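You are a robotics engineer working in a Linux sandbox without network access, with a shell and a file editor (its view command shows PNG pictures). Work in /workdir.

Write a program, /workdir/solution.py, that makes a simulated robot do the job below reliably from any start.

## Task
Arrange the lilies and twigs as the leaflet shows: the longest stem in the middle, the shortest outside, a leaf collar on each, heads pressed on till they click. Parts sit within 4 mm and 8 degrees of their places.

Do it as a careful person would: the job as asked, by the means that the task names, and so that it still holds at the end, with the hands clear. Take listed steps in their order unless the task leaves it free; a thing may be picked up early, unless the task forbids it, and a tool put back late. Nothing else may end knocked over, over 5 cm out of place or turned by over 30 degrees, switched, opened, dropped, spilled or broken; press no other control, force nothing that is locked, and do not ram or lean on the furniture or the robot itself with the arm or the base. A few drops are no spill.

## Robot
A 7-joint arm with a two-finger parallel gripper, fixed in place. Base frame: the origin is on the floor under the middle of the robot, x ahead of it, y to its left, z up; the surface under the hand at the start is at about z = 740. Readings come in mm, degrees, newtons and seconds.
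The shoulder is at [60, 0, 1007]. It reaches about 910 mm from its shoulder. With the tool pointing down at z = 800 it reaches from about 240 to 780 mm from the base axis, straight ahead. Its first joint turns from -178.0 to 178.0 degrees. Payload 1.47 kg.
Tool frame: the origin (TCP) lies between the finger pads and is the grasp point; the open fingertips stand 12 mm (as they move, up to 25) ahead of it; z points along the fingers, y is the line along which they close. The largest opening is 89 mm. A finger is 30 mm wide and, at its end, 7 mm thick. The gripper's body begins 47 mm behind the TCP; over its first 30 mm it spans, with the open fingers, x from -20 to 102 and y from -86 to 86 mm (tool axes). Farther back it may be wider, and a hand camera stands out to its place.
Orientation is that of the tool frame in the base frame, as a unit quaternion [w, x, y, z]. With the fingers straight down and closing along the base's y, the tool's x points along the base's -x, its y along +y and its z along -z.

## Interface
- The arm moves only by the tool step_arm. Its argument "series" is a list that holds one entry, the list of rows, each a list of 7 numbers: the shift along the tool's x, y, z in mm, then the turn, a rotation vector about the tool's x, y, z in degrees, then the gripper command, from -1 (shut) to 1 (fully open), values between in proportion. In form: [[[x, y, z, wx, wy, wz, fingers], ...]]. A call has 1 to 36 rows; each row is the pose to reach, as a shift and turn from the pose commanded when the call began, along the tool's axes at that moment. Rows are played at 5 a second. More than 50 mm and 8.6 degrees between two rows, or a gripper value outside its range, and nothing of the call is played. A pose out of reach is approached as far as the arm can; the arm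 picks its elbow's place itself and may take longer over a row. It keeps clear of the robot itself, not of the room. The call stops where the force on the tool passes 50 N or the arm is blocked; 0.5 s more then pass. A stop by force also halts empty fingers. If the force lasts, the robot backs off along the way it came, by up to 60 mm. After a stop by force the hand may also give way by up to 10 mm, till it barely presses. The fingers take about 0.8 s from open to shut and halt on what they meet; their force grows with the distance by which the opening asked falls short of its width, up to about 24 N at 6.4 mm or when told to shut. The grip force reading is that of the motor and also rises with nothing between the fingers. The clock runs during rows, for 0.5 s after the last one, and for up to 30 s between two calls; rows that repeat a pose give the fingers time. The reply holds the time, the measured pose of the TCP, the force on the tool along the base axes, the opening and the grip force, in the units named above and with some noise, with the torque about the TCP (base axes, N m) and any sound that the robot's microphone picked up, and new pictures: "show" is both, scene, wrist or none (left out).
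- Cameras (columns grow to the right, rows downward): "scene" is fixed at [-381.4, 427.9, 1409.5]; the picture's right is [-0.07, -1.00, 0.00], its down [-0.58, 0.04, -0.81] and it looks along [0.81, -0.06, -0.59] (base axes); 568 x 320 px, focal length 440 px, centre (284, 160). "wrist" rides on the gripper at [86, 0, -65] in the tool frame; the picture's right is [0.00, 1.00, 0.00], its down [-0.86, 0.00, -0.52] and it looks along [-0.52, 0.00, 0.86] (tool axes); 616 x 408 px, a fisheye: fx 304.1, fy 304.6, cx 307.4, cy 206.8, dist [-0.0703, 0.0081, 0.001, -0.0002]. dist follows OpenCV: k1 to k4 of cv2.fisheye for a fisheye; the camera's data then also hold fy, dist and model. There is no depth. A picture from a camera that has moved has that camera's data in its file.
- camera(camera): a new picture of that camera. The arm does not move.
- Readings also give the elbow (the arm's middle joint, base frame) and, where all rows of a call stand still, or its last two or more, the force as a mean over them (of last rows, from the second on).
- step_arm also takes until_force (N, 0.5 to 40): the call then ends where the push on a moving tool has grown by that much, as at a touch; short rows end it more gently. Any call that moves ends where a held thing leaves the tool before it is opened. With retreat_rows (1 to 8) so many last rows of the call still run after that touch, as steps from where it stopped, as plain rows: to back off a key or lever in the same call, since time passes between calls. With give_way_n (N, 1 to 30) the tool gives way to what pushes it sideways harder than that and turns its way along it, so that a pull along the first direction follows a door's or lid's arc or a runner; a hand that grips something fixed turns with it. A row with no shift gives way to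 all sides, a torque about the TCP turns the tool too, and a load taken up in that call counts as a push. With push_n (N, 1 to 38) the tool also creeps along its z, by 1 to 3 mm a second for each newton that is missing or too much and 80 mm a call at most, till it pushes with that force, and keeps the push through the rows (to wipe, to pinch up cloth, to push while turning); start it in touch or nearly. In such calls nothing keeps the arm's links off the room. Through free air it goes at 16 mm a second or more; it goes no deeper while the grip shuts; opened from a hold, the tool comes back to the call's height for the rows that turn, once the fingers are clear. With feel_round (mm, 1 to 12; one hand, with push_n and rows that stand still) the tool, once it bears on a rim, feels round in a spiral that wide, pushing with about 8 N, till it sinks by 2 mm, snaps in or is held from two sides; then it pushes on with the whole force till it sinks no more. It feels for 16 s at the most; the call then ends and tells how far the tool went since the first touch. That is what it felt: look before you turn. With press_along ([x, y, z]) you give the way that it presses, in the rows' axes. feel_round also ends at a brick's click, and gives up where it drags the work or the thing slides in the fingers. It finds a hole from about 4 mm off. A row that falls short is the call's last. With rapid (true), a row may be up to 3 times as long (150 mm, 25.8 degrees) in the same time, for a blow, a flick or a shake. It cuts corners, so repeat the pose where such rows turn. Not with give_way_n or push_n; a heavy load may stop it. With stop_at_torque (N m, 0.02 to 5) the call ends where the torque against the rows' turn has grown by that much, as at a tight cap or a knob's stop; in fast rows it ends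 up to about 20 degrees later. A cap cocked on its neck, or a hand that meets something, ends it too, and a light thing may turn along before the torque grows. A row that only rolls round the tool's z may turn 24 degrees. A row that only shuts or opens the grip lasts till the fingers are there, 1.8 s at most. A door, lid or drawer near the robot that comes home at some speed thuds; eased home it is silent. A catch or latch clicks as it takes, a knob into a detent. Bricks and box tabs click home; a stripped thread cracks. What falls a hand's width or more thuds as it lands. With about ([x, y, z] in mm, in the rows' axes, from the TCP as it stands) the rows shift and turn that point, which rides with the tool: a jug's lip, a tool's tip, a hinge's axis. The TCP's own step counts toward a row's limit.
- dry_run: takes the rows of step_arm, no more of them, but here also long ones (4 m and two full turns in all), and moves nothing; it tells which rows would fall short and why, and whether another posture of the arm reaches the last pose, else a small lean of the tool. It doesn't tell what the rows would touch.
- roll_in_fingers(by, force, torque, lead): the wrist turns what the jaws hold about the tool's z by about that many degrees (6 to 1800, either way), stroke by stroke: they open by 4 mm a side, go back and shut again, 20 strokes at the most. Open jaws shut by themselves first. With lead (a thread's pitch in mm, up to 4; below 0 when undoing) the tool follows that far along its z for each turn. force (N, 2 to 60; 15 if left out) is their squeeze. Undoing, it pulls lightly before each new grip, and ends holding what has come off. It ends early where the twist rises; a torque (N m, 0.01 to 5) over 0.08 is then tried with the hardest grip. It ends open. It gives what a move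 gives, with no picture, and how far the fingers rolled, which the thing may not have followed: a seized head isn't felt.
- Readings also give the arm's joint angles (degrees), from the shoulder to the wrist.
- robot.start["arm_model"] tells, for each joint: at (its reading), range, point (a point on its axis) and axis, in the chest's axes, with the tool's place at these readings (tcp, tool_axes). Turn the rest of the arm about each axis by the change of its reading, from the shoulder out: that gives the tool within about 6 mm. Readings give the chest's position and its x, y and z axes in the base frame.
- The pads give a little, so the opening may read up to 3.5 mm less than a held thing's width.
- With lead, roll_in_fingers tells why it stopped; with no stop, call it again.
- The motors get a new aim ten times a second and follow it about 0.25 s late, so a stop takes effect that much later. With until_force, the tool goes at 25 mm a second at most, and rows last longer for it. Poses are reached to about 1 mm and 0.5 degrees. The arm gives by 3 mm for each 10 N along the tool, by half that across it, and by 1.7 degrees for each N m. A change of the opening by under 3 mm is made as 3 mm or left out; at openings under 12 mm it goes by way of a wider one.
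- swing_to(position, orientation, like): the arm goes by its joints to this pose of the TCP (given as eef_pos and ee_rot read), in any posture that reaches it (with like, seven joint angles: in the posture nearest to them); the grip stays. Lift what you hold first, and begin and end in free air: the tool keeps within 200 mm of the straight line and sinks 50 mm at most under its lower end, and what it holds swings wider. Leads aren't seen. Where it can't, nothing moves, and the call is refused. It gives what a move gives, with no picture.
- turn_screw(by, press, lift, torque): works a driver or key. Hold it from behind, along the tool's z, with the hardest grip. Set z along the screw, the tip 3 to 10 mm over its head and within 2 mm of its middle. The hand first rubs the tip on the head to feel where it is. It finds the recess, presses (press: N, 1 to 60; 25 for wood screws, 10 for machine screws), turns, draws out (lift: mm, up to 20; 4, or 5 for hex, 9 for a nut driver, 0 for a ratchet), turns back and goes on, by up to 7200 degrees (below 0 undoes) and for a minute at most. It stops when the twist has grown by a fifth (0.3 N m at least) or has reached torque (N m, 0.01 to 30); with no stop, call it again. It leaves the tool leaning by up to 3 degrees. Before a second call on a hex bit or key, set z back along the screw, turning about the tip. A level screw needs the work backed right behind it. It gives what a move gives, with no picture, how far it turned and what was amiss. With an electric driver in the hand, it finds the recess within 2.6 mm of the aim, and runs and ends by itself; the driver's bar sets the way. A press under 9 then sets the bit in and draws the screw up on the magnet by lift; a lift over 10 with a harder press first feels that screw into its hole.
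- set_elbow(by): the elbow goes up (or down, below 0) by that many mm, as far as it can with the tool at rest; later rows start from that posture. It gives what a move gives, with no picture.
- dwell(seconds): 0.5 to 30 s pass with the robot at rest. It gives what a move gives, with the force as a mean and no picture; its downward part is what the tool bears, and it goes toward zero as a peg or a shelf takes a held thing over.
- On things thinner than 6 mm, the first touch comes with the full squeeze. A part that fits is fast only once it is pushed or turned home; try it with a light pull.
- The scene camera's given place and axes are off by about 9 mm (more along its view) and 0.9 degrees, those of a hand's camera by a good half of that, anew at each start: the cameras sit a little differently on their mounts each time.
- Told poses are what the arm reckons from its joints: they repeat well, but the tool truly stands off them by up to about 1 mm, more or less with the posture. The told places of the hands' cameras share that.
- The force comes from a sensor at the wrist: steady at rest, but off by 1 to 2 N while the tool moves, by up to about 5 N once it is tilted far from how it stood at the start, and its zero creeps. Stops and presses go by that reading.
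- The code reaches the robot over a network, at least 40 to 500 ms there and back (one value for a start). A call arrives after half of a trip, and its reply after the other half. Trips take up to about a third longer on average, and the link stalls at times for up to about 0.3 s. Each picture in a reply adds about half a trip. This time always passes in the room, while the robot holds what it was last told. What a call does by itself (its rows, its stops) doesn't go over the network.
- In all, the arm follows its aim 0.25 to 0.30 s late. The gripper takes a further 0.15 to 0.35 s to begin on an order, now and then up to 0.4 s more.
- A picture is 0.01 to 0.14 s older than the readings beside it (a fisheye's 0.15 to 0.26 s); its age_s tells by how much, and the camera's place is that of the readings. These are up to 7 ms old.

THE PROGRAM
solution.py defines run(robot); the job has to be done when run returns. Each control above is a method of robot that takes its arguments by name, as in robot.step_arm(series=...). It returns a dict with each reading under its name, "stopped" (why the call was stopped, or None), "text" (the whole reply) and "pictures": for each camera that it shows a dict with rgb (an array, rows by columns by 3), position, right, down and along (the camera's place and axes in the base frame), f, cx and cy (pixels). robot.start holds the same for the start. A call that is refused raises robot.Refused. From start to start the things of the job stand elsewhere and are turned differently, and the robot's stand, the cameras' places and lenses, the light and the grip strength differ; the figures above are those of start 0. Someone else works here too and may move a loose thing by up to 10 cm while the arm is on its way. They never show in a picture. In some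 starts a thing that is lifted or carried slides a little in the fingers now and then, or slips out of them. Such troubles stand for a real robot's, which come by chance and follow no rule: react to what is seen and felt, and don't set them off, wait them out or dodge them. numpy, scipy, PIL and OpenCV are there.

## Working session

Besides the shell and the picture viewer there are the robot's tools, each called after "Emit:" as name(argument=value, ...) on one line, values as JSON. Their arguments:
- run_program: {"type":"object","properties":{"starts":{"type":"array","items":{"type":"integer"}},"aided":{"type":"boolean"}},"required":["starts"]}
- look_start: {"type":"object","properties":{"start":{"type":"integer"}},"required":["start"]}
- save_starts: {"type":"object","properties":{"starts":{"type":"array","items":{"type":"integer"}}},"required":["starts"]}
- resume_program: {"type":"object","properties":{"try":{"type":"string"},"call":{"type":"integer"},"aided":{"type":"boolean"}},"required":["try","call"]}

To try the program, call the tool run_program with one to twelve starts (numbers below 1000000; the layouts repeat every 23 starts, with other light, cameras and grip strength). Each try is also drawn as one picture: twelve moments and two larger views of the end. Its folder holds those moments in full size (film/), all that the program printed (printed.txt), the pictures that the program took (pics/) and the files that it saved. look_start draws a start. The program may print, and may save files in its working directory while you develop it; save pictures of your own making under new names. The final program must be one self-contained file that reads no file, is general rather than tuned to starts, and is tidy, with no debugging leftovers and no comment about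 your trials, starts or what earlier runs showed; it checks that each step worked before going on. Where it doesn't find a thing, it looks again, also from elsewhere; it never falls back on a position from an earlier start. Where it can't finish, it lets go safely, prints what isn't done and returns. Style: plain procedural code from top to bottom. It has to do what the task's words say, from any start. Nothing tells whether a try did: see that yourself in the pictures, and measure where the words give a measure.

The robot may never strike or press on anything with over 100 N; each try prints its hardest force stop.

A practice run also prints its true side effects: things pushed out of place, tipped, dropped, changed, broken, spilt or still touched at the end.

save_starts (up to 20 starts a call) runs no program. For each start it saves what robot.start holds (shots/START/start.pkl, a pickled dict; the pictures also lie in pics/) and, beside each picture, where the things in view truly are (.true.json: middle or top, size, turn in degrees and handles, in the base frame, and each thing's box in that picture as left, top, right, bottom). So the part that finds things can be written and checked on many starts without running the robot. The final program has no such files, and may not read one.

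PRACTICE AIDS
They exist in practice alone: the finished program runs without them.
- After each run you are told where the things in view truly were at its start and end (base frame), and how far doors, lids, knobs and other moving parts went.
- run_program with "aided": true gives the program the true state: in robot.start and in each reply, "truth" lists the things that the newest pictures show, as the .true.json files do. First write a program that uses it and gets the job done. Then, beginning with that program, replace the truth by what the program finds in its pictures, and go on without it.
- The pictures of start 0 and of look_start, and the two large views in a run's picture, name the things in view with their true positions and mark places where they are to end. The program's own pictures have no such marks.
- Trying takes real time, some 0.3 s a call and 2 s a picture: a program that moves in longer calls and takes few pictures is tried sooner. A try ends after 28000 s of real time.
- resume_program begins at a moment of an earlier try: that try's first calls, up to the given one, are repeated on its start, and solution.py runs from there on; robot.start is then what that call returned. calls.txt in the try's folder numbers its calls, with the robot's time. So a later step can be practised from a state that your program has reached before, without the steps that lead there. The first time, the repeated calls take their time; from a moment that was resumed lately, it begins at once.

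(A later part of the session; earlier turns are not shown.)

```bash
cd /workdir; cat src/p3*.py src/p4*.py
```

```text
# ---------------------------------------------------------------- the hand and what is in its way

FULL_GAP = 88.8
CAMERA_BOXES = 3


def fingertip(gap):
    """How far the fingertips stand ahead of the TCP at this opening."""
    return np.interp(gap, [0, 20, 40, 56, 70, 80, 88.8], [24.4, 24.1, 22.5, 20.3, 17.3, 14.3, 11])


def hand_boxes(gap):
    """The low and high corners of boxes that fill the hand; the camera's boxes come last."""
    tip, side = fingertip(gap), gap / 2
    finger = [(-15, side, tip - 15, 15, side + 6.5, tip),
              (-15, side, tip - 37, 15, side + 11.5, tip - 15),
              (-15, side + 2, tip - 52, 15, side + 20, tip - 36),
              (-16, 8, -47, 16, min(side + 34, 70), tip - 48),
              (-16, 8, -80, 16, min(side + 48, 86), -40)]
    boxes = finger + [(x0, -y1, z0, x1, -y0, z1) for x0, y0, z0, x1, y1, z1 in finger]
    boxes += [(-20, -50, -85, 20, 50, -47), (-42, -50, -150, 38, 50, -85),
              (76, -13, -86, 103, 13, -58), (55, -10, -112, 92, 10, -80),
              (30, -10, -140, 68, 10, -100)]
    boxes = np.array(boxes, np.float32)
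    return boxes[:, :3], boxes[:, 3:]


def box_points(low, high):
    """The corners of a box and the middles of its edges and faces."""
    return vectors(*combinations(*np.linspace(low, high, 3).T))


def moved_balls(pose, balls, grow=0.0):
    return np.column_stack([apply(pose, balls[:, :3]), balls[:, 3] + grow])


@cache
def fixture_balls(name):
    """Spheres along a fixture's upper edges and in its pegs or sockets."""
    x0, y0, x1, y1 = FOOTPRINTS[name]
    top = HEIGHTS[name] - 2
    corners = vectors([x0, x1, x1, x0, x0], [y0, y0, y1, y1, y0], top)
    if name == "leaflet":
        corners = vectors([x0, x0, x1, x1], [0, 0.6 * top, 0.6 * top, 0], [0, top, top, 0])
    edges = np.vstack([np.linspace(a, b, int(norm(b - a) / 10))
                       for a, b in zip(corners, corners[1:])])
    balls = [np.column_stack([edges, np.full(len(edges), 2)])]
    if name == "board":
        balls.append(np.column_stack([PEGS, np.full(len(PEGS), 4.5)]))
    if name == "stand":
        balls += [moved_balls(socket, balls_along([(8, 8.5), (21, 8.5)])) for socket in SOCKETS]
    return np.vstack(balls)


def obstacles(target=None):
    """Spheres for all that stands on the table, with a margin round all but the target."""
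    balls = [moved_balls(pose, fixture_balls(name)) for name, pose in S.fixtures.items()]
    balls += [moved_balls(place_of(part), SHAPES[part.kind].balls, 1.5)
              for part in S.parts if part is not target]
    return np.vstack([np.zeros((0, 4))] + balls)


def solid_distance(points):
    """About how far the points are from the table, the fixtures' bodies and the walls."""
    distance = np.minimum(points[..., 2] - S.floor, depth_in(S.outline, points, walls_only=True))
    for name, pose in S.fixtures.items():
        x, y, z = np.moveaxis(apply(inv(pose).astype(points.dtype), points), -1, 0)
        x0, y0, x1, y1 = FOOTPRINTS[name]
        front = (0.6 * z - y) / 1.17 - 5 if name == "leaflet" else y0 - y
        beside = np.maximum(np.maximum(x0 - x, x - x1), np.maximum(front, y - y1)) - 1.5
        distance = np.minimum(distance, np.maximum(beside, z - HEIGHTS[name]))
    return distance


def ball_distance(poses, gap, balls):
    """For each pose of the tool, how far the hand is from the nearest of the spheres."""
    local = apply(inv(poses), balls[:, :3]).astype(np.float32)
    low, high = hand_boxes(gap)
    pose, ball = np.nonzero((np.abs(local - [30, 0, -62]) < [125, 135, 140]).all(-1))
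    outside = np.abs(local[pose, ball][:, None] - (low + high) / 2) - (high - low) / 2
    distance = np.full(len(poses), 45.0)
    np.minimum.at(distance, pose, norm(np.maximum(outside, 0), axis=-1).min(1) - balls[ball, 3])
    return distance


def spheres_distance(centres, radii, balls):
    """For each set of spheres (m, n, 3), how far it is from the solids and from other spheres."""
    distance = solid_distance(centres) - radii
    if len(balls):
        reach, nearest = cKDTree(balls[:, :3]).query(centres)
        distance = np.minimum(distance, reach - balls[nearest, 3] - radii)
    return distance.min(-1)


def hand_distance(poses, gap):
    """For each pose of the tool, how far the hand is from the solids."""
    points = np.vstack([box_points(*box) for box in zip(*hand_boxes(gap))]).astype(np.float32)
    return solid_distance(apply(poses.astype(np.float32), points)).min(-1)


def load_distance(poses, load, balls):
    """For each pose of the tool, how far the part in it is from everything else."""
    held = moved_balls(load.in_hand, SHAPES[load.kind].balls)
    return spheres_distance(apply(poses, held[:, :3]), held[:, 3], balls)


def clearance(poses, gap=None):
    """For each pose of the tool, how far the hand and what it holds are from everything else."""
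    balls, gap = obstacles(), S.gap if gap is None else gap
    distance = np.minimum(ball_distance(poses, gap, balls), hand_distance(poses, gap))
    return np.minimum(distance, load_distance(poses, S.load, balls)) if S.load else distance


def line(a, b, pitch=8):
    """Poses close together on the straight way from a to b."""
    distance, angle = apart(a, b)
    return between(a, b, np.linspace(0, 1, int((distance + 3 * angle) / pitch) + 2))


# ---------------------------------------------------------------- the arm's postures

def arm_model(start):
    model = start["arm_model"]
    chest = pose_of(start["chest position"], np.transpose(start["chest axes"]))
    axes = unit(np.array(model["axis"]) @ chest[:3, :3].T)
    tool = chest @ pose_of(model["tcp"], np.transpose(model["tool_axes"]))
    tool[:3, :3] = Rotation.from_matrix(tool[:3, :3]).as_matrix()
    return Record(at=np.array(model["at"]), limits=np.transpose(model["range"]), axes=axes,
                  points=apply(chest, model["point"]), tool=tool,
                  crosses=np.cross(np.eye(3), axes[:, None]))


def forward(joints):
    """For postures (n, 7): the tool's poses, and a point on each joint's axis and its direction."""
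    angles = (joints - S.arm.at)[..., None, None]
    spins = np.eye(3) + sin(angles) * S.arm.crosses + (1 - cos(angles)) * (S.arm.crosses @ S.arm.crosses)
    spin, offset, points, axes = np.eye(3)[None], np.zeros((len(joints), 3)), [], []
    for k, point in enumerate(S.arm.points):
        points.append(spin @ point + offset)
        spin = spin @ spins[:, k]
        axes.append(spin @ S.arm.axes[k])
        offset = points[-1] - spin @ point
    return pose_of(offset, spin) @ S.arm.tool, np.stack(points, 1), np.stack(axes, 1)


def within_reach(poses):
    """Whether the wrist would be near enough to the shoulder at these poses of the tool."""
    shoulder, elbow, wrist = S.arm.points[[1, 3, 5]]
    x, y, z = apply(inv(poses), [shoulder])[:, 0].T
    wx, wy, wz = apply(inv(S.arm.tool), [wrist])[0]
    span = norm(elbow - shoulder) + norm(wrist - elbow)
    return np.hypot(np.hypot(x, y) - np.hypot(wx, wy), z - wz) < span - 3


def solve(poses, joints, rounds, margin=7):
    """The postures near the given ones that reach the poses, and whether each does."""
    low, high = S.arm.limits + [[margin], [-margin]]
    joints = np.broadcast_to(joints, (len(poses), 7))
    for _ in range(rounds):
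        tools, points, axes = forward(joints)
        error = np.hstack([poses[:, :3, 3] - tools[:, :3, 3], 200 * np.radians(
            rotation_vector(poses[:, :3, :3] @ tools[:, :3, :3].transpose(0, 2, 1)))])
        effect = np.concatenate([np.cross(axes, tools[:, None, :3, 3] - points), 200 * axes], 2)
        for _ in range(2):
            change = (effect @ np.linalg.solve(effect.transpose(0, 2, 1) @ effect + 100 * np.eye(6),
                                               error[..., None]))[..., 0]
            stuck = ((joints <= low) & (change < 0)) | ((joints >= high) & (change > 0))
            effect = effect * ~stuck[..., None]
        change = np.degrees(change)
        change *= np.minimum(1, 25 / (np.abs(change).max(1, keepdims=True) + 1e-9))
        joints = np.clip(joints + change, low, high)
    return joints, norm(error, axis=1) < 0.5


def arm_distance(joints):
    """For each posture, how far the arm's links are from everything on the table."""
    tools, points, _ = forward(joints)
    flange, back = points[:, 6], tools[:, :3, 2]
    knots = np.stack([flange - 25 * back, flange - 97 * back, points[:, 5], points[:, 3]], 1)
    centres = np.concatenate([np.linspace(knots[:, k], knots[:, k + 1], count, axis=1)
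                              for k, count in enumerate((3, 3, 9))], 1)
    return spheres_distance(centres, np.repeat([46, 52, 60], [3, 3, 9]), obstacles())


def strain(joints):
    """How awkward postures are: twisted, stretched, folded back or near a joint's limit."""
    margin = np.minimum(joints - S.arm.limits[0], S.arm.limits[1] - joints)
    return (0.2 * np.abs(joints[:, 2]) + 0.1 * np.abs(joints[:, 4]) + 0.03 * np.abs(joints[:, 6])
            + 1.5 * np.maximum(0, 28 - margin).sum(1) + 2 * np.maximum(0, -38 - joints[:, 1])
            + 1.5 * np.maximum(0, joints[:, 3] - 135))


def best_postures(stops):
    """For each series of poses (m, k, 4, 4): a posture at its first pose from which the others are
    reached in turn, and its cost; the cost is infinite where there is none."""
    twist, wrist = combinations([0, -45, 45], np.arange(4))
    seeds = np.zeros((len(stops), len(twist), 7)) + [0, 10, 0, 85, 0, 0, 0]
    seeds[..., 0] = bearing(stops[:, :1, :3, 3].reshape(-1, 1, 3) - S.arm.points[0]) - 0.5 * twist
    seeds[..., 2], seeds[..., 4:6] = twist, np.array([(0, 75), (80, 70), (-80, 70), (0, -10)])[wrist]
    seeds, stops = seeds.reshape(-1, 7), np.repeat(stops, len(twist), 0)
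    seeds[:, 6] = bearing((inv(forward(seeds)[0]) @ stops[:, 0])[:, :3, 0])
    first, reached = solve(stops[:, 0], seeds, 25)
    cost, joints = np.where(reached, 0.0, np.inf), first.copy()
    for k in range(stops.shape[1]):
        live = np.isfinite(cost)
        if live.any():
            after, reached = solve(stops[live, k], joints[live], 8)
            fine = reached & (np.abs(after - joints[live]).max(1) < 45) & (arm_distance(after) > 5)
            cost[live] = np.maximum(cost[live], np.where(fine, strain(after), np.inf))
            joints[live] = after
    best = cost.reshape(-1, len(twist)).argmin(1) + np.arange(0, len(cost), len(twist))
    return first[best], cost[best]


# ---------------------------------------------------------------- finding things

GOOD_MATCH = {"collar": 0.52, **dict.fromkeys(HEADS, 0.42), **dict.fromkeys(RODS, 0.38)}
FAIR_MATCH, POOR_MATCH = 0.32, 0.19


def level_grid(centre, radius, pitch, height):
    steps = np.arange(-radius, radius + 1, pitch)
    return vectors(centre[0] + steps[None], centre[1] + steps[:, None], height)


def in_rectangle(points, rectangle, margin=0):
    x0, y0, x1, y1 = np.add(rectangle, [-margin, -margin, margin, margin])
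    x, y = points[..., 0], points[..., 1]
    return (x > x0) & (x < x1) & (y > y0) & (y < y1)


def over_fixture(name, points, margin=0):
    return in_rectangle(apply(inv(S.fixtures[name]), points), FOOTPRINTS[name], margin)


def depth_in(polygon, points, walls_only=False):
    """How far inside a convex polygon the points lie, seen from above.

    Only edges that the robot stands well inside of can have a wall along them."""
    inward = unit((np.roll(polygon, -1, 0) - polygon)[:, ::-1] * [-1, 1])
    base = -(inward * polygon).sum(1)
    chosen = base > (300 if walls_only else -np.inf)
    return (points[..., :2] @ inward[chosen].T + base[chosen]).min(-1, initial=1000)


def hull_of(points):
    hull = cv2.convexHull(np.ascontiguousarray(points[:, :2], np.float32))
    return cv2.approxPolyDP(hull, 8, True)[:, 0].astype(float)


def find_table(views):
    """The outline of the table top."""
    grid = level_grid((400, 0), 1200, 10, S.table)
    top = (seen_colour(views, grid, TABLE) > 0.7) & (norm(grid[..., :2], axis=-1) > 170)
    top = cv2.morphologyEx(top.astype(np.uint8), cv2.MORPH_OPEN, np.ones((3, 3)))
    count, labels = cv2.connectedComponents(cv2.dilate(top, np.ones((11, 11))))
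    if count < 2:
        raise Trouble("the table was not seen")
    return hull_of(grid[(labels == np.bincount(labels[top > 0]).argmax()) & (top > 0)])


def support_height(points, margin=0):
    """The height of what lies under these points."""
    height = np.full(points.shape[:-1], float(S.table))
    for name in set(S.fixtures) - {"leaflet"}:
        height[over_fixture(name, points, margin)] = S.table + HEIGHTS[name]
    return height


def find_fixture(name, views, centre, radius):
    """The pose of the board, the rack, the stand or the leaflet, or None."""
    colour, rise, box = {"board": (WOOD, 12, FOOTPRINTS[name]), "rack": (WOOD, 30, FOOTPRINTS[name]),
                         "stand": (THING, 30, FOOTPRINTS[name]),
                         "leaflet": (THING, 0, (-210, 0, 210, 70))}[name]
    grid = level_grid(centre, radius + 240, 6, S.table + rise)
    shown = seen_colour(views, grid, colour, unseen=0.4) - 0.4
    shown[depth_in(S.outline, grid) < 10] = -0.2
    for other in set(S.fixtures) - {name}:
        shown[over_fixture(other, grid, 8)] = -0.2
    cells, best = level_grid((0, 0), 240, 6, 0), (-np.inf, None)
    for yaw in range(0, 360 if name == "leaflet" else 180, 5):
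        local = apply(turn(z=-yaw), cells)
        inside = in_rectangle(local, box)
        band = in_rectangle(local, box, 24) & ~inside
        if name == "leaflet":
            band &= local[..., 1] < box[3]
        score = cv2.filter2D(shown, -1, inside / inside.sum() - band / band.sum())[40:-40, 40:-40]
        if score.max() > best[0]:
            x, y, _ = grid[40:-40, 40:-40].reshape(-1, 3)[score.argmax()]
            best = score.max(), shift(x, y, S.table) @ turn(z=yaw)
    views = best_views(views, best[1][:3, 3], 6)
    if not views:
        return None
    poses = [fit(SHAPES[name], best[1] @ turn(z=flip), views, (5, 5, 0, 0, 0, 2))
             for flip in ((0, 180) if name in ("stand", "board") else (0,))]
    scores = np.array([match(SHAPES[name], pose, views)[0] for pose in poses])
    if scores.max() < 0.4:
        return None
    if name == "board":
        pegs = PEGS[:, None] + vectors(*combinations([-2, 0, 2], [-2, 0, 2], [-2]))
        scores = [np.median(seen_colour(views, apply(pose, pegs), BARK).max(1)) for pose in poses]
    return poses[np.argmax(scores)]


def place_of(part):
    """The pose of a part; one that is in place rides with the stand."""
    return part.pose if part.step is None else S.fixtures["stand"] @ part.pose


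def middle_of(part):
    return point_of(place_of(part), z=SHAPES[part.kind].middle)


def hull_points(kind, pose):
    balls = SHAPES[kind].balls
    return apply(pose, (balls[:, None, :3] + balls[:, None, 3:] * np.vstack(
        [np.eye(3), -np.eye(3)])).reshape(-1, 3))


def without(views, parts):
    """The views with these parts marked as unknown."""
    return [blank_out(view, [hull_points(part.kind, place_of(part)) for part in parts])
            for view in views]


def pieces_of(kind, pose):
    """Convex point sets that together cover a part closely, each with its colour."""
    if kind in RODS:
        return [(hull_points(kind, pose), BARK if kind == "twig" else GREEN)]
    return [(apply(pose, patch), GREEN if colour == PLANT else colour)
            for patch, colour in SHAPES[kind].patches]


def unconfused(views, kind, parts):
    """The views with all of these parts that has a colour of this kind marked as unknown."""
    colours = {colour for _, colour in pieces_of(kind, np.eye(4))}
    pieces = [piece for part in parts for piece, colour in pieces_of(part.kind, place_of(part))
              if colour in colours]
    return [blank_out(view, [piece for piece in pieces if apply(inv(eye_of(view)), piece)[:, 2].min() > 0])
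            for view in views]


def can_rest(kind, pose):
    """Whether a part could lie like this: on something, and not sunk into it."""
    balls = moved_balls(pose, SHAPES[kind].balls)
    height = (balls[:, 2] - balls[:, 3] - support_height(balls[:, :3])).min()
    standing = shape_at(kind, pose) is not SHAPES[kind]
    return standing or -8 < height < (100 if over_fixture("stand", balls[:, :3], 30).any() else 20)


def refit(kind, pose, views, spread=3.0, lean=6.0):
    """The pose of a part that is roughly known, and how well it matches there."""
    shape, slide, trust = shape_at(kind, pose), 1, 0.0005
    if shape is not SHAPES[kind] and over_fixture("rack", pose[None, :3, 3])[0]:
        x, y, _ = point_of(pose, z=shape.middle + 15)
        pose = shift(x, y, S.table + HEIGHTS["rack"] - RACK_DEPTH) @ turn(z=bearing(pose[:3, 0]))
        slide, lean = 0, 0.6
    elif kind in RODS:
        lean /= 3
    if spread > 1.5:
        spin = 0 if kind in RODS else 12
        pose = fit(shape, pose, views, (spread, spread, spread * slide, lean, lean, spin), 7, band=3)
        spread, lean = 1.5, lean / 2 if slide else lean
    if kind == "twig":
        pose = max(pose @ turn(z=np.arange(0, 360, 15)), key=lambda p: match(shape, p, views)[0])
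    spin = 0 if kind in STEM_LENGTH else 8
    pose = fit(shape, pose, views, (spread, spread, spread * slide, lean, lean, spin), 12,
               trust=trust if slide else 0.003)
    return pose, match(shape, pose, views)[0]


def resting_axes(kind, upright):
    """The ways in which a part may be turned where it rests."""
    if kind in RODS and upright:
        return np.eye(4)[None]
    if kind in RODS:
        yaw, tilt = combinations(np.arange(0, 360, 5), [78, 90, 102])
        return turn(z=yaw) @ turn(y=tilt)
    if kind == "collar" and upright:
        return turn(z=np.arange(0, 180, 15))
    if kind == "collar":
        yaw, roll, tilt = combinations(np.arange(0, 360, 20), [-18, 0, 18], [85, 160])
        return turn(z=yaw) @ turn(y=roll) @ turn(x=tilt)
    yaw, tilt = combinations(np.arange(0, 360, 15), [60, 76])
    axes = np.vstack([turn(z=yaw) @ turn(y=tilt), turn(x=[0, 180])])
    return np.vstack([axes, axes @ turn(z=30)])


def identify(kind, upright, colour, spot, views):
    """The best pose for a part of this kind that shows this colour at this spot, and its match."""
    shape, steps = shape_at(kind, resting_axes(kind, upright)[0]), np.arange(-2, 3)
    if kind in RODS:
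        along = [RACK_DEPTH + 35] if upright else np.arange(0, 2 * shape.middle, 5)
        offsets = shift(*combinations([-2, 0, 2], [-2, 0, 2], along))
    elif colour == GREEN:
        offsets = shift(*combinations(2.5 * steps, 2.5 * steps, 8 + 2.5 * steps))
    else:
        offsets = shift(*combinations(4 * steps, 4 * steps, 44 + 4 * steps))
    trials = []
    for rest in pose_of(spot) @ resting_axes(kind, upright):
        poses = rest @ inv(offsets)
        about = poses[len(poses) // 2]
        score = sum(np.nansum(contrast(shape, view, poses, poses, about, 2.5) - 0.25, 1)
                    for view in views[:4])
        trials.append((score.max(), poses[score.argmax()]))
    trials.sort(key=lambda trial: -trial[0])
    return max((refit(kind, pose, views) for _, pose in trials[:2]), key=lambda result: result[1])


def stem_kind(spot, views):
    """Which of the stems stands at this spot over the rack, by the height at which green ends."""
    def step_at_top(kind):
        top = S.table + HEIGHTS["rack"] - RACK_DEPTH + STEM_LENGTH[kind]
        points = vectors(spot[0], spot[1], top + np.array([[-15, -10, -5, 7, 11, 15]]))
        return sum(np.nan_to_num(sample(view, apply(inv(eye_of(view)), points), [GREEN] * 6)
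                                 @ [1, 1, 1, -1, -1, -1])[0] for view in views)
    return max(STEM_LENGTH, key=step_at_top)


def loose_parts(kind):
    return [part for part in S.parts if part.step is None and part.kind == kind]


def lose(part):
    S.parts.remove(part)
    S.last_seen.append((part.kind, middle_of(part)))


def missing(kind):
    known = S.parts + [S.load] * bool(S.load)
    return sum(step[0] == kind for step in STEPS) - sum(part.kind == kind for part in known)


# What is searched for, the plainest first: kinds, upright, colour, heights, and the blob's size.
SEARCHES = [(("twig",), True, BARK, (12, 25, 35, 52, 68), 1.5),
            (tuple(STEM_LENGTH), True, GREEN, (12, 25, 35, 45, 58), 1.5),
            (("yellow",), False, YELLOW, (18, 30, 46), 10), (("white",), False, WHITE, (18, 30, 46), 10),
            (("collar",), True, GREEN, (8,), 3), (("white",), False, GREEN, (8,), 3),
            (("collar",), False, GREEN, (8,), 3),
            (("twig",), False, BARK, (5,), 1.5),
            *[((kind,), False, GREEN, (4,), 1.5) for kind in STEM_LENGTH]]


def blobs(views, grid, wanted, colour, rises, size):
    """How much a blob of this colour and size stands out over each cell, and at what height."""
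    shown = np.zeros(grid.shape[:2] + (len(rises),), np.float32)
    cells = cv2.dilate(wanted.astype(np.uint8), np.ones((25, 25))) > 0
    shown[cells] = seen_colour(views, grid[cells][:, None] + np.outer(rises, UP), colour)
    if colour in (WHITE, YELLOW):
        shown = cv2.morphologyEx(shown, cv2.MORPH_CLOSE, np.ones((7, 7)))
    shown = cv2.GaussianBlur(shown, (0, 0), size / 3) - cv2.GaussianBlur(shown, (0, 0), 8 + size / 3)
    shown = shown.reshape(grid.shape[:2] + (-1,)) * wanted[..., None]
    if colour in (WHITE, YELLOW):
        return shown.max(-1), np.array(rises)[shown.argmax(-1)]
    return shown.mean(-1), np.full(wanted.shape, rises[len(rises) // 2])


def find_parts(views, centre, radius):
    """Searches the views round this place for all parts whose whereabouts are not known."""
    grid = level_grid(centre, radius + 40, 3, 0)
    grid[..., 2] = support_height(grid)
    wanted = (depth_in(S.outline, grid) > -10) & (norm((grid - centre)[..., :2], axis=-1) < radius)
    wanted &= ~over_fixture("leaflet", grid) & (norm(grid[..., :2], axis=-1) < 980)
    views, doubtful = without(views, S.parts), []
    for kinds, upright, colour, rises, size in SEARCHES:
        cells = wanted & over_fixture("rack", grid) if upright and kinds[0] in RODS else wanted
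        if not any(map(missing, kinds)) or not cells.any():
            continue
        shown, height = blobs(views, grid, cells, colour, rises, size)
        failures = 0
        while any(map(missing, kinds)) and shown.max() > 0.25 and failures < 6:
            cell = np.unravel_index(shown.argmax(), shown.shape)
            spot = grid[cell] + height[cell] * UP
            shown[norm(grid - grid[cell], axis=-1) < 10 + 2 * size] = 0
            near = best_views(views, spot, 5)
            if not near or seen_colour(views, spot + size * np.eye(3)[None], colour).max() < 0.3:
                continue
            kind = stem_kind(spot, best_views(views, spot, 8)) if len(kinds) > 1 else kinds[0]
            pose, score = identify(kind, upright, colour, spot, near)
            log('  found', kind, upright, spot, '%.2f' % score, pose[:3, 2])  #D
            score *= can_rest(kind, pose) and match(shape_at(kind, pose), pose, near)[1] > 0.25
            part = Record(kind=kind, pose=pose, step=None, failures=0, tried=[], score=score)
            if score > GOOD_MATCH[kind] and missing(kind):
                S.parts.append(part)
                views = without(views, [part])
            else:
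                doubtful.append(part)
                failures += 1
    for part in sorted(doubtful, key=lambda part: -part.score):
        score, seen = match(shape_at(part.kind, part.pose), part.pose, best_views(views, middle_of(part), 5))
        if missing(part.kind) and min(score, part.score) > FAIR_MATCH and seen > 0.3:
            S.parts.append(part)
            views = without(views, [part])
```

```bash
cd /workdir; cat src/p5*.py
```

```text
# ---------------------------------------------------------------- moving

def tool_pose():
    w, x, y, z = S.reading["ee_rot"]
    return pose_of(S.reading["eef_pos"], Rotation.from_quat([x, y, z, w]).as_matrix())


def posture():
    return np.array(S.reading["joint angles"], float)


def note(reply):
    """Takes in the readings of a reply, and notices when the fingers have lost their part."""
    S.reading, S.gap = reply, reply["finger_gap"]
    S.clicked |= any(line.startswith("heard") and ("snap" in line or "click" in line)
                     for line in reply["text"].splitlines())
    log_reply(reply)  #D
    if S.load and (S.gap < 0.6 * S.load.grasp.width or "left" in (reply["stopped"] or "")):
        kind, S.load = S.load.kind, None
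        S.last_seen.append((kind, tool_pose()[:3, 3]))
        raise Trouble(f"the {NAMES[kind]} slipped out of the fingers")


def send(steps, **options):
    """Plays these steps, each a pose in the frame of the tool as it stands."""
    rows = np.column_stack([steps[:, :3, 3], rotation_vector(steps),
                            np.full(len(steps), 2 * S.order / FULL_GAP - 1)])
    note(S.robot.step_arm(series=[rows.tolist()], **options))


def play(step, pace=30, rest=0, **options):
    """Moves straight on by this step, pace mm in each row, then rests for some rows."""
    distance, angle = apart(np.eye(4), step)
    count = min(int(max(distance, 5 * angle) / pace) + 1, 36 - rest)
    send(between(np.eye(4), step, np.minimum(np.arange(1, count + rest + 1) / count, 1)), **options)


def check_arrival(goal):
    if S.reading["stopped"] or apart(tool_pose(), goal)[0] > 8:
        raise Trouble("the arm did not get where it was sent")


def go(goal, pace=30, rest=1, **options):
    """Goes straight to the goal through free air."""
    play(inv(tool_pose()) @ goal, pace, rest, **options)
    check_arrival(goal)


def feel_toward(goal, force, pace=3):
    """Goes gently toward the goal; tells whether it got there without meeting anything."""
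    play(inv(tool_pose()) @ goal, pace, until_force=force)
    return not S.reading["stopped"]


def set_fingers(gap):
    S.order = gap
    play(np.eye(4), rest=3)


def straight_way(poses, joints, margin):
    """The posture at the end of a way that is free and within reach, or None."""
    if clearance(poses).min() < margin:
        return None
    for pose in poses[::-5][::-1]:
        after, reached = solve(pose[None], joints, 8, margin=0)
        if not reached[0] or np.abs(after[0] - joints).max() > 35:
            return None
        joints = after[0]
    return joints if arm_distance(joints[None])[0] > 3 else None


def exits(pose, joints):
    """Straight ways from a pose out into free air: their lengths, corners and last postures."""
    margin, ways = min(clearance(pose[None])[0] - 1.5, 5), []
    inward = -unit(pose[:3, 3] * [1, 1, 0])
    for back in (0, 50):
        corner = pose @ shift(z=-back)
        start = straight_way(line(pose, corner), joints, margin)
        for slant in (0, 0.7) if start is not None else ():
            here, reached = corner, start
            for rise in (0, 40, 90, 150, 220, 300):
                end = pose_of(rise * (UP + slant * inward)) @ corner
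                here, reached = end, straight_way(line(here, end), reached, margin)
                if reached is None:
                    break
                if (rise or not slant) and clearance(end[None])[0] > 20:
                    ways.append((back + rise * (1 + slant), [corner] * bool(back) + [end], reached))
    return ways


def swing_is_free(start, end):
    joints = np.linspace(start, end, int(np.abs(end - start).max() / 2.5) + 2)
    for sample_every in (6, 1):
        tools = forward(joints[::sample_every])[0]
        if (clearance(tools).min() < 15 or arm_distance(joints[::sample_every]).min() < 15
                or norm(tools[:, :2, 3], axis=1).min() < 190):
            return False
    return True


def swing(start, end):
    """Leads the tool along the arc that it makes when the joints turn evenly between two postures."""
    arc = forward(np.linspace(start, end, int(2 * np.abs(end - start).max()) + 2))[0]
    distance, angle = apart(arc[:-1], arc[1:])
    rows = np.cumsum(np.maximum(distance / 32, angle / 5.5)).astype(int)
    arc = arc[1:][np.diff(rows, append=-1) != 0]
    for piece in np.array_split(arc, len(arc) // 25 + 1):
        send(inv(tool_pose()) @ piece)
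        check_arrival(piece[-1])


def route(goal, joints):
    """Rises as little as is needed, swings over and comes down at the goal, if there is a way."""
    ways_in = exits(goal, joints)
    pairs = sorted(((out, back) for out in exits(tool_pose(), posture()) for back in ways_in),
                   key=lambda pair: pair[0][0] + pair[1][0])
    for (_, out, start), (_, back, end) in pairs[:150]:
        if swing_is_free(start, end):
            for pose in out:
                if apart(tool_pose(), pose)[0] > 1:
                    go(pose, rest=0)
            swing(start, end)
            for pose in [*back[-2::-1], goal]:
                if apart(tool_pose(), pose)[0] > 3:
                    go(pose, rest=0)
            return True
    return False


def travel(goal, joints):
    """Brings the tool to the goal in about this posture, clear of all that is known."""
    here = tool_pose()
    distance, angle = apart(here, goal)
    if distance < 150 and angle < 45:
        margin = min(clearance(np.array([here, goal])).min() - 1.5, 5)
        if straight_way(line(here, goal), posture(), margin) is not None:
            return go(goal, rest=0) if distance + angle > 2 else None
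    if route(goal, joints):
        return None
    for heading in (bearing(here[:3, 3]), bearing(unit(here[:3, 3]) + unit(goal[:3, 3])),
                    bearing(goal[:3, 3])):
        hub = turn(z=heading) @ shift(450, 0, S.table + 480) @ hand_axes(0, 0)
        hub_joints, cost = best_postures(hub[None, None])
        if np.isfinite(cost[0]) and route(hub, hub_joints[0]) and route(goal, joints):
            return None
    raise Trouble("there is no free way to the next place")


def back_away():
    """Draws the hand back from whatever it is near."""
    here = tool_pose()
    ends = [here @ shift(z=-45), shift(z=45) @ here, shift(z=30) @ here @ shift(z=-30)]
    feel_toward(max(ends, key=lambda end: clearance(line(here, end)[1:]).clip(None, 8).mean()), 10, 5)


# ---------------------------------------------------------------- looking

def picture_at(pose):
    go(pose, rest=2, show="wrist")
    return S.reading["pictures"]["wrist"]


def look(pose):
    view = hand_view(picture_at(pose), S.gap)
    log_view(view)  #D
    return view


def look_twice(pose, base=32):
    """Views from the left and the right of a pose, as far apart as there is room for."""
    views, margin = [], min(clearance(pose[None])[0] - 1.5, 5)
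    for side in (1, -1):
        here = tool_pose()
        for across, rise, back in ((1, 0, 0), (1, 30, 0), (1, 0, 30), (0.6, 0, 0), (0.5, 50, 0), (0, 0, 0)):
            trial = shift(z=rise) @ pose @ shift(0, side * across * base, -back)
            way = np.vstack([line(here, trial), line(trial, pose)])
            if not across or straight_way(way, posture(), margin) is not None:
                views.append(look(trial))
                break
    return views


def facing(point, heading, tilt, distance):
    """The tool's poses from which the camera has the point in the middle of its picture."""
    sight = S.camera[:3, 3] + np.multiply.outer(distance, S.camera[:3, 2])
    return pose_of(point) @ hand_axes(heading, tilt) @ pose_of(-sight)


def visit(poses, costs):
    """Travels to the best of these poses that is free and within reach; None if there is none."""
    free = np.nonzero((clearance(poses) > 25) & within_reach(poses))[0]
    free = free[np.argsort(costs[free])[:40]]
    if not len(free):
        return None
    joints, effort = best_postures(poses[free, None])
    for k in np.argsort(effort + costs[free])[:2]:
        if np.isfinite(effort[k]):
            try:
                travel(poses[free[k]], joints[k])
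                return poses[free[k]]
            except Trouble:
                if S.reading["stopped"]:
                    raise
    return None


def look_around(point, distance, headings=(0,), tilt=20):
    """Pairs of views of a place, from about this far and from about these sides."""
    views = []
    for heading in headings:
        swerve, lean, farther = combinations([0, -25, 25, -50, 50], [0, -18, 18, 36], [0, 60, 130, 220])
        pose = visit(facing(point, bearing(point) + heading + swerve, tilt + lean, distance + farther),
                     0.4 * np.abs(swerve) + 0.6 * np.abs(lean) + 0.3 * farther)
        if pose is not None:
            views += look_twice(pose, distance / 5)
    return views


def ring_pictures(offset):
    """Pictures looking down from two arcs over the table."""
    pictures = []
    for radius, pitch, inset, order in ((400, 34, 20, 1), (640, 24, 130, -1)):
        angles = np.arange(-120, 121, 5.0)
        angles = angles[depth_in(S.outline, radius * vectors(cos(angles), sin(angles), 0)) > inset]
        if not len(angles):
            continue
        angles = np.linspace(angles[0], angles[-1], int(np.ceil(np.ptp(angles) / pitch)) + 1)
        for angle in angles[::order] + offset * pitch:
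            tilt = np.array([31, 20, 8, 42, 20])
            axes = hand_axes(angle, tilt) @ shift(*-S.camera[:3, 3])
            eyes = turn(z=angle) @ shift(radius - np.array([0, 0, 0, 0, 60]), 0, S.table + 450)
            pose = visit(pose_of(eyes[:, :3, 3]) @ axes, np.abs(tilt - 31.0) + [0, 0, 0, 0, 30])
            if pose is not None:
                pictures.append(picture_at(pose))
    return pictures


def survey_views(pictures):
    """Views of these pictures, with the camera's tint and the table's outline judged from them."""
    S.cast = colour_cast(pictures)
    views = [hand_view(picture, S.gap) for picture in pictures]
    S.outline = find_table(views)
    return views


def find_fixtures(views):
    for name in FOOTPRINTS:
        pose = find_fixture(name, views, (500, 0), 800)
        if pose is not None:
            S.fixtures[name] = pose


def first_survey():
    """Learns the hand's camera, the table, the fixtures and the parts."""
    top = shift(z=max(0, S.table + 390 - tool_pose()[2, 3])) @ tool_pose()
    pictures = [picture_at(top @ turn(z=angle)) for angle in (0, 45, -45)]
    survey_views(pictures)
    for offset in (0, 0.4, -0.3):
        pictures += ring_pictures(offset)
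        S.mount = calibrate(pictures)
        find_fixtures(survey_views(pictures))
        if len(S.fixtures) == len(FOOTPRINTS):
            break
    else:
        raise Trouble("the " + " and the ".join(set(FOOTPRINTS) - set(S.fixtures)) + " cannot be found")
    centre = S.fixtures["stand"][:3, 3]
    for heading, tilt in ((-70, 10), (0, 15), (70, 10)):
        swerve, distance = combinations([0, -20, 20], [390, 450, 520])
        pose = visit(facing(centre, bearing(centre) + heading + swerve, tilt, distance),
                     np.abs(swerve) + 0.2 * distance)
        if pose is not None:
            pictures.append(picture_at(pose))
    S.mount = calibrate(pictures)
    views = survey_views(pictures)
    find_fixtures(views)
    find_parts(views, np.array([450, 0, 0]), 950)
    S.floor = S.table
    S.holes = np.array([inv(S.fixtures["rack"]) @ part.pose for part in S.parts
                        if shape_at(part.kind, part.pose) is not SHAPES[part.kind]]).reshape(-1, 4, 4)
    log_world()  #D


def shows(views, point):
    """The views that have the point near, in the picture and not behind a fixture."""
    return [view for view in best_views(views, point, len(views))
            if norm(eye_of(view)[:3, 3] - point) < 520
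            and solid_distance(np.linspace(point + 10 * UP, eye_of(view)[:3, 3], 40)).min() > 0]


def is_gone(part, views):
    """Whether the views show plainly that the part is not where it was."""
    pose = place_of(part)
    shape = shape_at(part.kind, pose)
    views = shows(views, middle_of(part))[:4]
    if len(views) < 2 or max(match(shape, pose, [view])[0] for view in views) > 0.3:
        return False
    views = without(views, [other for other in S.parts if other is not part])
    return match(shape, pose, views)[1] > 0.45 and refit(part.kind, pose, views, 2, 4)[1] < 0.27


def check_fixtures(views):
    """Finds again any fixture that the views show to have been moved."""
    for name in ("stand", "rack", "board"):
        before = S.fixtures[name]
        near = shows(views, point_of(before, z=HEIGHTS[name]))
        score, seen = match(SHAPES[name], before, near)
        if seen < 0.4 or score > 0.22:
            continue
        log('fixture doubt', name, score, seen)  #D
        after = find_fixture(name, look_around(before[:3, 3], 430, (0, 50)), before[:3, 3], 150)
        if after is not None and apart(before, after)[0] > 4:
            carried = [part for part in S.parts if part.step is None
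                       and over_fixture(name, middle_of(part)[None])[0]]
            for part in carried:
                part.pose = after @ inv(before) @ part.pose
            S.fixtures[name] = after
            raise Trouble(f"the {name} has been moved")


def review(views, centre, radius=170):
    """Brings what is known of the loose parts round a place up to date."""
    for part in [part for part in S.parts if part.step is None]:
        distance = norm((middle_of(part) - centre)[:2])
        if distance < radius and is_gone(part, views):
            log('gone', part.kind, middle_of(part))  #D
            lose(part)
    if any(map(missing, NAMES)):
        find_parts(views, centre, radius + 40)


def search_last_seen():
    """Looks for the parts that were lost, round the places where that happened."""
    while S.last_seen:
        kind, (x, y, _) = S.last_seen.pop()
        point = np.array([x, y, S.table + 20])
        for distance, headings, radius in ((330, (0,), 200), (420, (-55, 55), 330)):
            if missing(kind):
                review(look_around(point, distance, headings), point, radius)


def search_table(kind):
    """Looks all over the table for a part of this kind."""
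    offset = np.random.default_rng(int(S.reading["t"])).uniform(-0.4, 0.4)
    views = [hand_view(picture, S.gap) for picture in ring_pictures(offset)]
    review(views, np.array([450, 0, 0]), 950)
    if not loose_parts(kind):
        raise Trouble(f"no {NAMES[kind]} is to be seen")
```

```bash
cd /workdir; cat src/p6*.py
```

```text
# ---------------------------------------------------------------- choosing grasps and places

def hold(height, heading, tilt, x, z, width, opening, cost, contacts, needed=1, roll=0, direct=False):
    """Variants of one way to grip a part, each given by where the hand stands on the part.

    The point at this height of the part's axis lies at x and z in the tool. Of the contacts (each
    across and along the axis from that point), so many have to lie between the pads. A direct
    grasp is fit for putting the part in its place; the others serve to lay it down better."""
    heading, tilt, x, roll, cost, direct = np.broadcast_arrays(heading, tilt, x, roll, cost, direct)
    across, along = np.transpose(contacts)
    return Record(height=height, heading=heading, tilt=tilt, x=x, z=z, roll=roll, width=width,
                  opening=opening, cost=cost.astype(float), contacts=vectors(across, 0, along),
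                  needed=needed, direct=direct)


def rod_holds(part):
    length = 2 * SHAPES[part.kind].middle
    if part.pose[2, 2] < 0.7:
        tilt, swerve = combinations([-100, -90, -80, 80, 90, 100], [0, -12, 12])
        heading = bearing(part.pose[2, :3]) + 180 * (tilt > 0) + swerve
        return [hold(height, heading, tilt, 0, 17, 6, 18, abs(swerve) + 30 * (tilt > 0),
                     [(0, -10), (0, 0), (0, 10)], direct=True)
                for height in ([49] if part.kind == "twig" else [length - 22, length - 34, length - 77])
                if height > 45]
    tilt, side = combinations([0, 12, 24, 35, 45, 55, -12, -24, -35], [90, -90])
    if part.kind != "twig":
        tilt, side = combinations([0, 15, 30, 45, -15, -30], np.arange(0, 360, 15))
    x = np.sign(tilt) * np.minimum(0, 15 - 32 * sin(abs(tilt)))
    if part.kind != "twig":
        return [hold(length - 28, side, tilt, x, 24.4, 6, 24, 0.8 * abs(tilt), [(0, 14)], direct=True)]
    return [hold(182 - 17 * pair, 131.25 - 137.5 * pair + side, tilt, x, 24.4, 6.7, 30,
                 0.8 * abs(tilt) + 10 * pair, [(0, 14)], direct=True) for pair in range(3)]


def collar_holds():
    """Across the tube and the leaves' edges, across the leaves' tips, and by the tube's foot."""
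    heading, tilt, roll, x = combinations([0, 180], np.arange(-60, 61, 15), [0, -15, 15, -28, 28],
                                          [0, -6, 6, -11, 11, -17, 17])
    flat = hold(12, heading, tilt, x, 13, 14.2, 25, 0.7 * abs(tilt) + 1.4 * abs(roll) + 0.4 * abs(x),
                [(0, -9), (0, -6), (0, -3), (0, 0), (0, 2), (-17, 8), (17, 8), (-20, 10), (20, 10),
                 (-22, 12), (22, 12)],
                needed=3, roll=roll, direct=True)
    heading, tilt, x = combinations([90, -90], np.arange(-180, 180, 15), [0, -6, 6, -10, 10])
    tips = hold(28.3, heading, tilt, x, 3, 83.5, FULL_GAP, 50 + 0.5 * abs(x), [(0, 0)])
    heading, tilt, x = combinations([90, -90], [-120, -105, -90, -75, 75, 90, 105, 120], [-11, 11])
    return [flat, tips, hold(4, heading, tilt, x, 17, 14, 21, 90, [(0, -2)])]


def head_holds():
    """Across two opposite petal tips, two pairs of them or any two, by the cup, and by the tube."""
    heading, tilt = combinations(np.arange(0, 360, 60), [-25, -35, -45, -55, -65, -75, -90, -105, -120,
                                                         -12, 0, 20, 40, 60, 75, 90, 105, 120])
    cost, direct = 0.5 * abs(tilt + 45), (tilt > -80) & (tilt < -20)
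    tips = hold(61.5, heading + 30, tilt, 0, 12, 56, 68, cost, [(0, 0)], direct=direct)
    pairs = hold(61.5, heading, tilt, 0, 6, 49.6, 62, cost + 10, [(-12, 0), (12, 0)], 2, direct=direct)
    heading, tilt, swerve = combinations(np.arange(0, 360, 60), np.arange(-135, 150, 15), [0, -15, 15])
    rim = hold(61.5, heading + swerve, tilt, 0, 6, 49.6, 62, 40 + abs(swerve), [(-13.7, 0), (13.7, 0)])
    heading, tilt, x = combinations(np.arange(0, 360, 15), np.arange(-135, 150, 15), [0, -6, 6])
    cup = hold(30, heading, tilt, x, 12, 32.5, 48, 45, [(0, 7)])
    heading, tilt, x = combinations(np.arange(0, 360, 15), np.arange(-165, 181, 30), [-9, 9])
    return [tips, pairs, rim, cup, hold(9, heading, tilt, x, 17, 13.6, 25, 90, [(0, 2)])]


def crowding(distance):
    """The cost of coming this near to something; infinite where it would be touched."""
    return np.where(distance > 0.3, 60 / (1 + np.maximum(distance, 0)), np.inf)


def sweep_distance(poses, gap, balls):
    """For each series of poses (m, k, 4, 4), the hand's least distance from the spheres;
    below zero where it would meet a solid."""
    flat = poses.reshape(-1, 4, 4)
    distance = np.where(hand_distance(flat, gap) > 0.3, ball_distance(flat, gap, balls), -1)
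    return distance.reshape(len(poses), -1).min(1)


def free_grasps(part, way, direct):
    """The variants of a hold that grip the part well where it lies and touch nothing else."""
    own, others, pivot = SHAPES[part.kind].balls, obstacles(part), shift(z=way.height)
    square = pivot @ hand_axes(way.heading, way.tilt) @ shift(-way.x, 0, -way.z)
    tools = part.pose @ pivot @ turn(x=way.roll) @ inv(pivot) @ square
    tips = apply(tools, np.vstack([vectors(*combinations(
        [-15, 0, 15], [-gap / 2 - 6.5, -gap / 2, gap / 2, gap / 2 + 6.5], [fingertip(gap)]))
        for gap in (way.width, way.opening)]))
    lift = np.maximum(0, 0.9 + (support_height(tips, 2) - tips[..., 2]).max(1))
    upward = tools[:, 2, :3] * [1, 0, 1]
    tools = tools @ pose_of(upward * (lift / (norm(upward, axis=1) ** 2 + 1e-6))[:, None])
    gripped = inv(pivot @ turn(x=-way.roll) @ inv(pivot) @ inv(part.pose) @ tools)
    pivots = pivot @ turn(z=way.heading)
    x, _, z = np.moveaxis(apply(gripped @ pivots, way.contacts), -1, 0)
    depth = fingertip(way.width) - z
    cover = np.sort(np.minimum(15 - abs(x), np.minimum(depth, 37 - depth)))[:, -way.needed]
    live = np.nonzero((cover > (1.2 if part.kind in RODS else 2.5)) & (tools[:, 2, 2] < -0.3)
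                      & (way.direct | (not direct)) & within_reach(tools))[0]
    live = live[ball_distance(inv(gripped[live]), way.width + 1, own) > -1.5]
    if not len(live):
        return []
    way_in = tools[live, None] @ shift(z=-np.array([0, 8, 18, 30, 45, 70]))
    way_up = shift(z=np.array([0, 15, 35, 60])) @ tools[live, None]
    cost = way.cost[live] + 60 / cover[live] + crowding(np.minimum.reduce([
        sweep_distance(way_in, way.opening, np.vstack([others, moved_balls(part.pose, own, -1)])),
        sweep_distance(way_up, way.width, others),
        sweep_distance(tools[live, None], (way.width + way.opening) / 2, others)]))
    return [Record(tool=tools[k], cost=total, width=way.width, opening=way.opening, pivot=pivots[k],
                   in_hand=gripped[k], style=(way.height, way.tilt[k], way.x[k], round(lift[k] / 4)))
            for k, total in zip(live, cost) if np.isfinite(total)]


def feasible_grasps(part, direct):
    """The grasps by which the arm can take the part as it lies."""
    ways = rod_holds(part) if part.kind in RODS else head_holds() if part.kind in HEADS else collar_holds()
    grasps = [grasp for way in ways if way.direct.any() or not direct
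              for grasp in sorted(free_grasps(part, way, direct), key=lambda g: g.cost)[:60]]
    if not grasps:
        return []
    tools = np.array([grasp.tool for grasp in grasps])
    stops = np.stack([tools @ shift(z=-70), tools, shift(z=55) @ tools], 1)
    for grasp, joints, effort in zip(grasps, *best_postures(stops)):
        grasp.joints, grasp.cost = joints, grasp.cost + effort
    return [grasp for grasp in grasps if np.isfinite(grasp.cost)]


def stem_in(socket):
    return next((part for part in S.parts if part.step is not None and part.kind in RODS
                 and STEPS[part.step][1] == socket), None)


def nominal_pose(step):
    """Where the part of this step belongs, on its stem as that stands or in its socket."""
    kind, socket, direction = STEPS[step]
    stand = S.fixtures["stand"]
    if kind in RODS:
        return stand @ SOCKETS[socket]
    stem = stem_in(socket)
    top = place_of(stem) @ shift(z=STEM_LENGTH[stem.kind])
    along = (inv(top) @ stand @ turn(z=direction))[:3, 0]
    return top @ turn(z=bearing(along)) @ shift(z=-COLLAR_DROP if kind == "collar" else -HEAD_DEPTH)


def places_for(step):
    """The poses at which the part of this step may be let go.

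    way is the direction from which it comes in, and entry how far along that it first engages."""
    kind = STEPS[step][0]
    if kind in RODS:
        spin, short = combinations(np.arange(0, 360, 15), [0, 13])
        entry, cost = SOCKET_DEPTH - short, 3.0 * short
    elif kind == "collar":
        spin, short = combinations([0, 180], [0, 10, 22, 36])
        entry, cost = COLLAR_DROP - short, 2.0 * short
    else:
        spin, short = combinations(np.arange(0, 360, 15), [0])
        entry, cost = HEAD_DEPTH - short, 70.0 * (spin % 60 > 0)
    poses = nominal_pose(step) @ shift(z=short) @ turn(z=spin)
    return Record(poses=poses, way=poses[0, :3, 2], entry=entry, cost=cost, direct=True)


def rack_places():
    """The poses of a rod in any hole of the rack that is known to be free."""
    holes = S.fixtures["rack"] @ S.holes
    feet = np.array([place_of(part)[:3, 3] for part in S.parts])
    holes = holes[norm(holes[:, None, :3, 3] - feet, axis=-1).min(1) > 15]
    hole, spin, short = combinations(np.arange(len(holes)), np.arange(0, 360, 30), [0, 14])
    return Record(poses=holes[hole] @ shift(z=short) @ turn(z=spin), way=UP, entry=RACK_DEPTH - short,
                  cost=2.0 * short, direct=False)


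def resting_places(part):
    """Poses on free spots of the table, from which a head or a collar is easy to take."""
    grid = level_grid((400, 0), 700, 20, S.table).reshape(-1, 3)
    reach = norm(grid[:, :2], axis=1)
    grid = grid[(reach > 330) & (reach < 680) & (support_height(grid) == S.table)
                & ~over_fixture("leaflet", grid, 90) & (depth_in(S.outline, grid) > 70)]
    room = cKDTree(obstacles(part)[:, :2]).query(grid[:, :2])[0]
    merit = np.minimum(room, 130) - 0.03 * norm(grid - middle_of(part), axis=1)
    if part.kind == "collar":
        yaw, lean, spin = combinations([0, -45, 45, 90], [0, -10, 10, -88, 88], [0, 180])
        rest = turn(z=yaw) @ shift(z=3 + 7.2 * abs(sin(lean))) @ turn(x=lean) @ turn(z=spin)
    else:
        yaw, lean, spin = combinations([0, -50, 50, -100, 100], [0], np.arange(30, 390, 60))
        rest = turn(z=180 + yaw) @ shift(-30, 0, 15) @ turn(y=73.5) @ turn(z=spin)
    poses, costs = [], []
    while len(poses) < 3 and len(grid):
        spot, best = grid[merit.argmax()], merit.max()
        poses.append(pose_of(spot) @ turn(z=bearing(spot)) @ rest)
        costs.append(130 - best + 0.2 * abs(yaw) + 2.5 * abs(lean))
        grid, merit = [values[norm(grid - spot, axis=1) > 120] for values in (grid, merit)]
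    if not poses:
        raise Trouble("there is no free spot on the table")
    costs = np.concatenate(costs)
    return Record(poses=np.vstack(poses), way=UP, entry=0 * costs, cost=costs, direct=False)


def spare_places(part):
    return rack_places() if part.kind in RODS else resting_places(part)


def plan_put(part, grasp, in_hand, places):
    """The best of the places for a part that is held like this, or None."""
    tools, balls = places.poses @ inv(in_hand), obstacles(part)
    heights = np.outer(places.entry, [0, 0.25, 0.5, 0.75, 1, 1, 1]) + [0, 0, 0, 0, 0, 20, 45]
    way_in = pose_of(heights[..., None] * places.way) @ tools[:, None]
    cost = places.cost + 0.1 * apart(tool_pose(), tools)[1] * (
        norm(tools[:, :3, 3] - tool_pose()[:3, 3], axis=1) < 150)
    live = np.nonzero((tools[:, 2, 2] < 0.25) & within_reach(tools))[0]
    if len(live):
        live = live[hand_distance(tools[live], grasp.opening) > 0.3]
    if not len(live):
        return None
    distance = np.minimum.reduce([
        sweep_distance(way_in[live], grasp.width, balls),
        sweep_distance(tools[live, None], grasp.opening, balls),
        load_distance(way_in[live, -1], Record(kind=part.kind, in_hand=in_hand), balls) + 2])
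    ways_out = np.stack([tools[live, None] @ shift(z=-np.array([8, 18, 30, 45, 60])),
                         pose_of(np.outer([8, 18, 30, 45, 60], places.way)) @ tools[live, None]])
    out = np.array([sweep_distance(way, grasp.opening, balls) for way in ways_out])
    cost = cost[live] + crowding(np.minimum(distance, out.max(0)))
    chosen = np.argsort(cost)[:min(16, np.isfinite(cost).sum())]
    if not len(chosen):
        return None
    joints, effort = best_postures(way_in[live[chosen]][:, [-1, 0]])
    best = np.argmin(effort + cost[chosen])
    if not np.isfinite(effort[best]):
        return None
    k, index = chosen[best], live[chosen[best]]
    return Record(pose=places.poses[index], way=places.way, entry=places.entry[index],
                  hover=way_in[index, -1], joints=joints[best], cost=effort[best] + cost[k],
                  along_tool=out[0, k] >= min(out[1, k], 4))


def plan_grasp(part, places, previous=None):
    """The grasp that is best for both taking the part and putting it at one of the places."""
    grasps = feasible_grasps(part, places.direct)
    for grasp in grasps:
        grasp.cost += 40 * part.tried.count(grasp.style)
        if previous is not None:
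            grasp.cost += min(15, apart(previous.tool, grasp.tool)[1])
    puts, best, least = {}, None, np.inf
    for grasp in sorted(grasps, key=lambda g: g.cost):
        if grasp.cost + min([np.inf] + list(puts.values())) * 0.5 > least and best or len(puts) > 25:
            break
        if grasp.style not in puts:
            plan = plan_put(part, grasp, grasp.in_hand, places)
            puts[grasp.style] = plan.cost if plan else np.inf
        if grasp.cost + puts[grasp.style] < least:
            best, least = grasp, grasp.cost + puts[grasp.style]
    log('plan', part.kind, middle_of(part), 'n', len(grasps), best and (np.array(best.style), best.width, '%.0f+%.0f' % (best.cost, least - best.cost), best.joints))  #D
    return best
```

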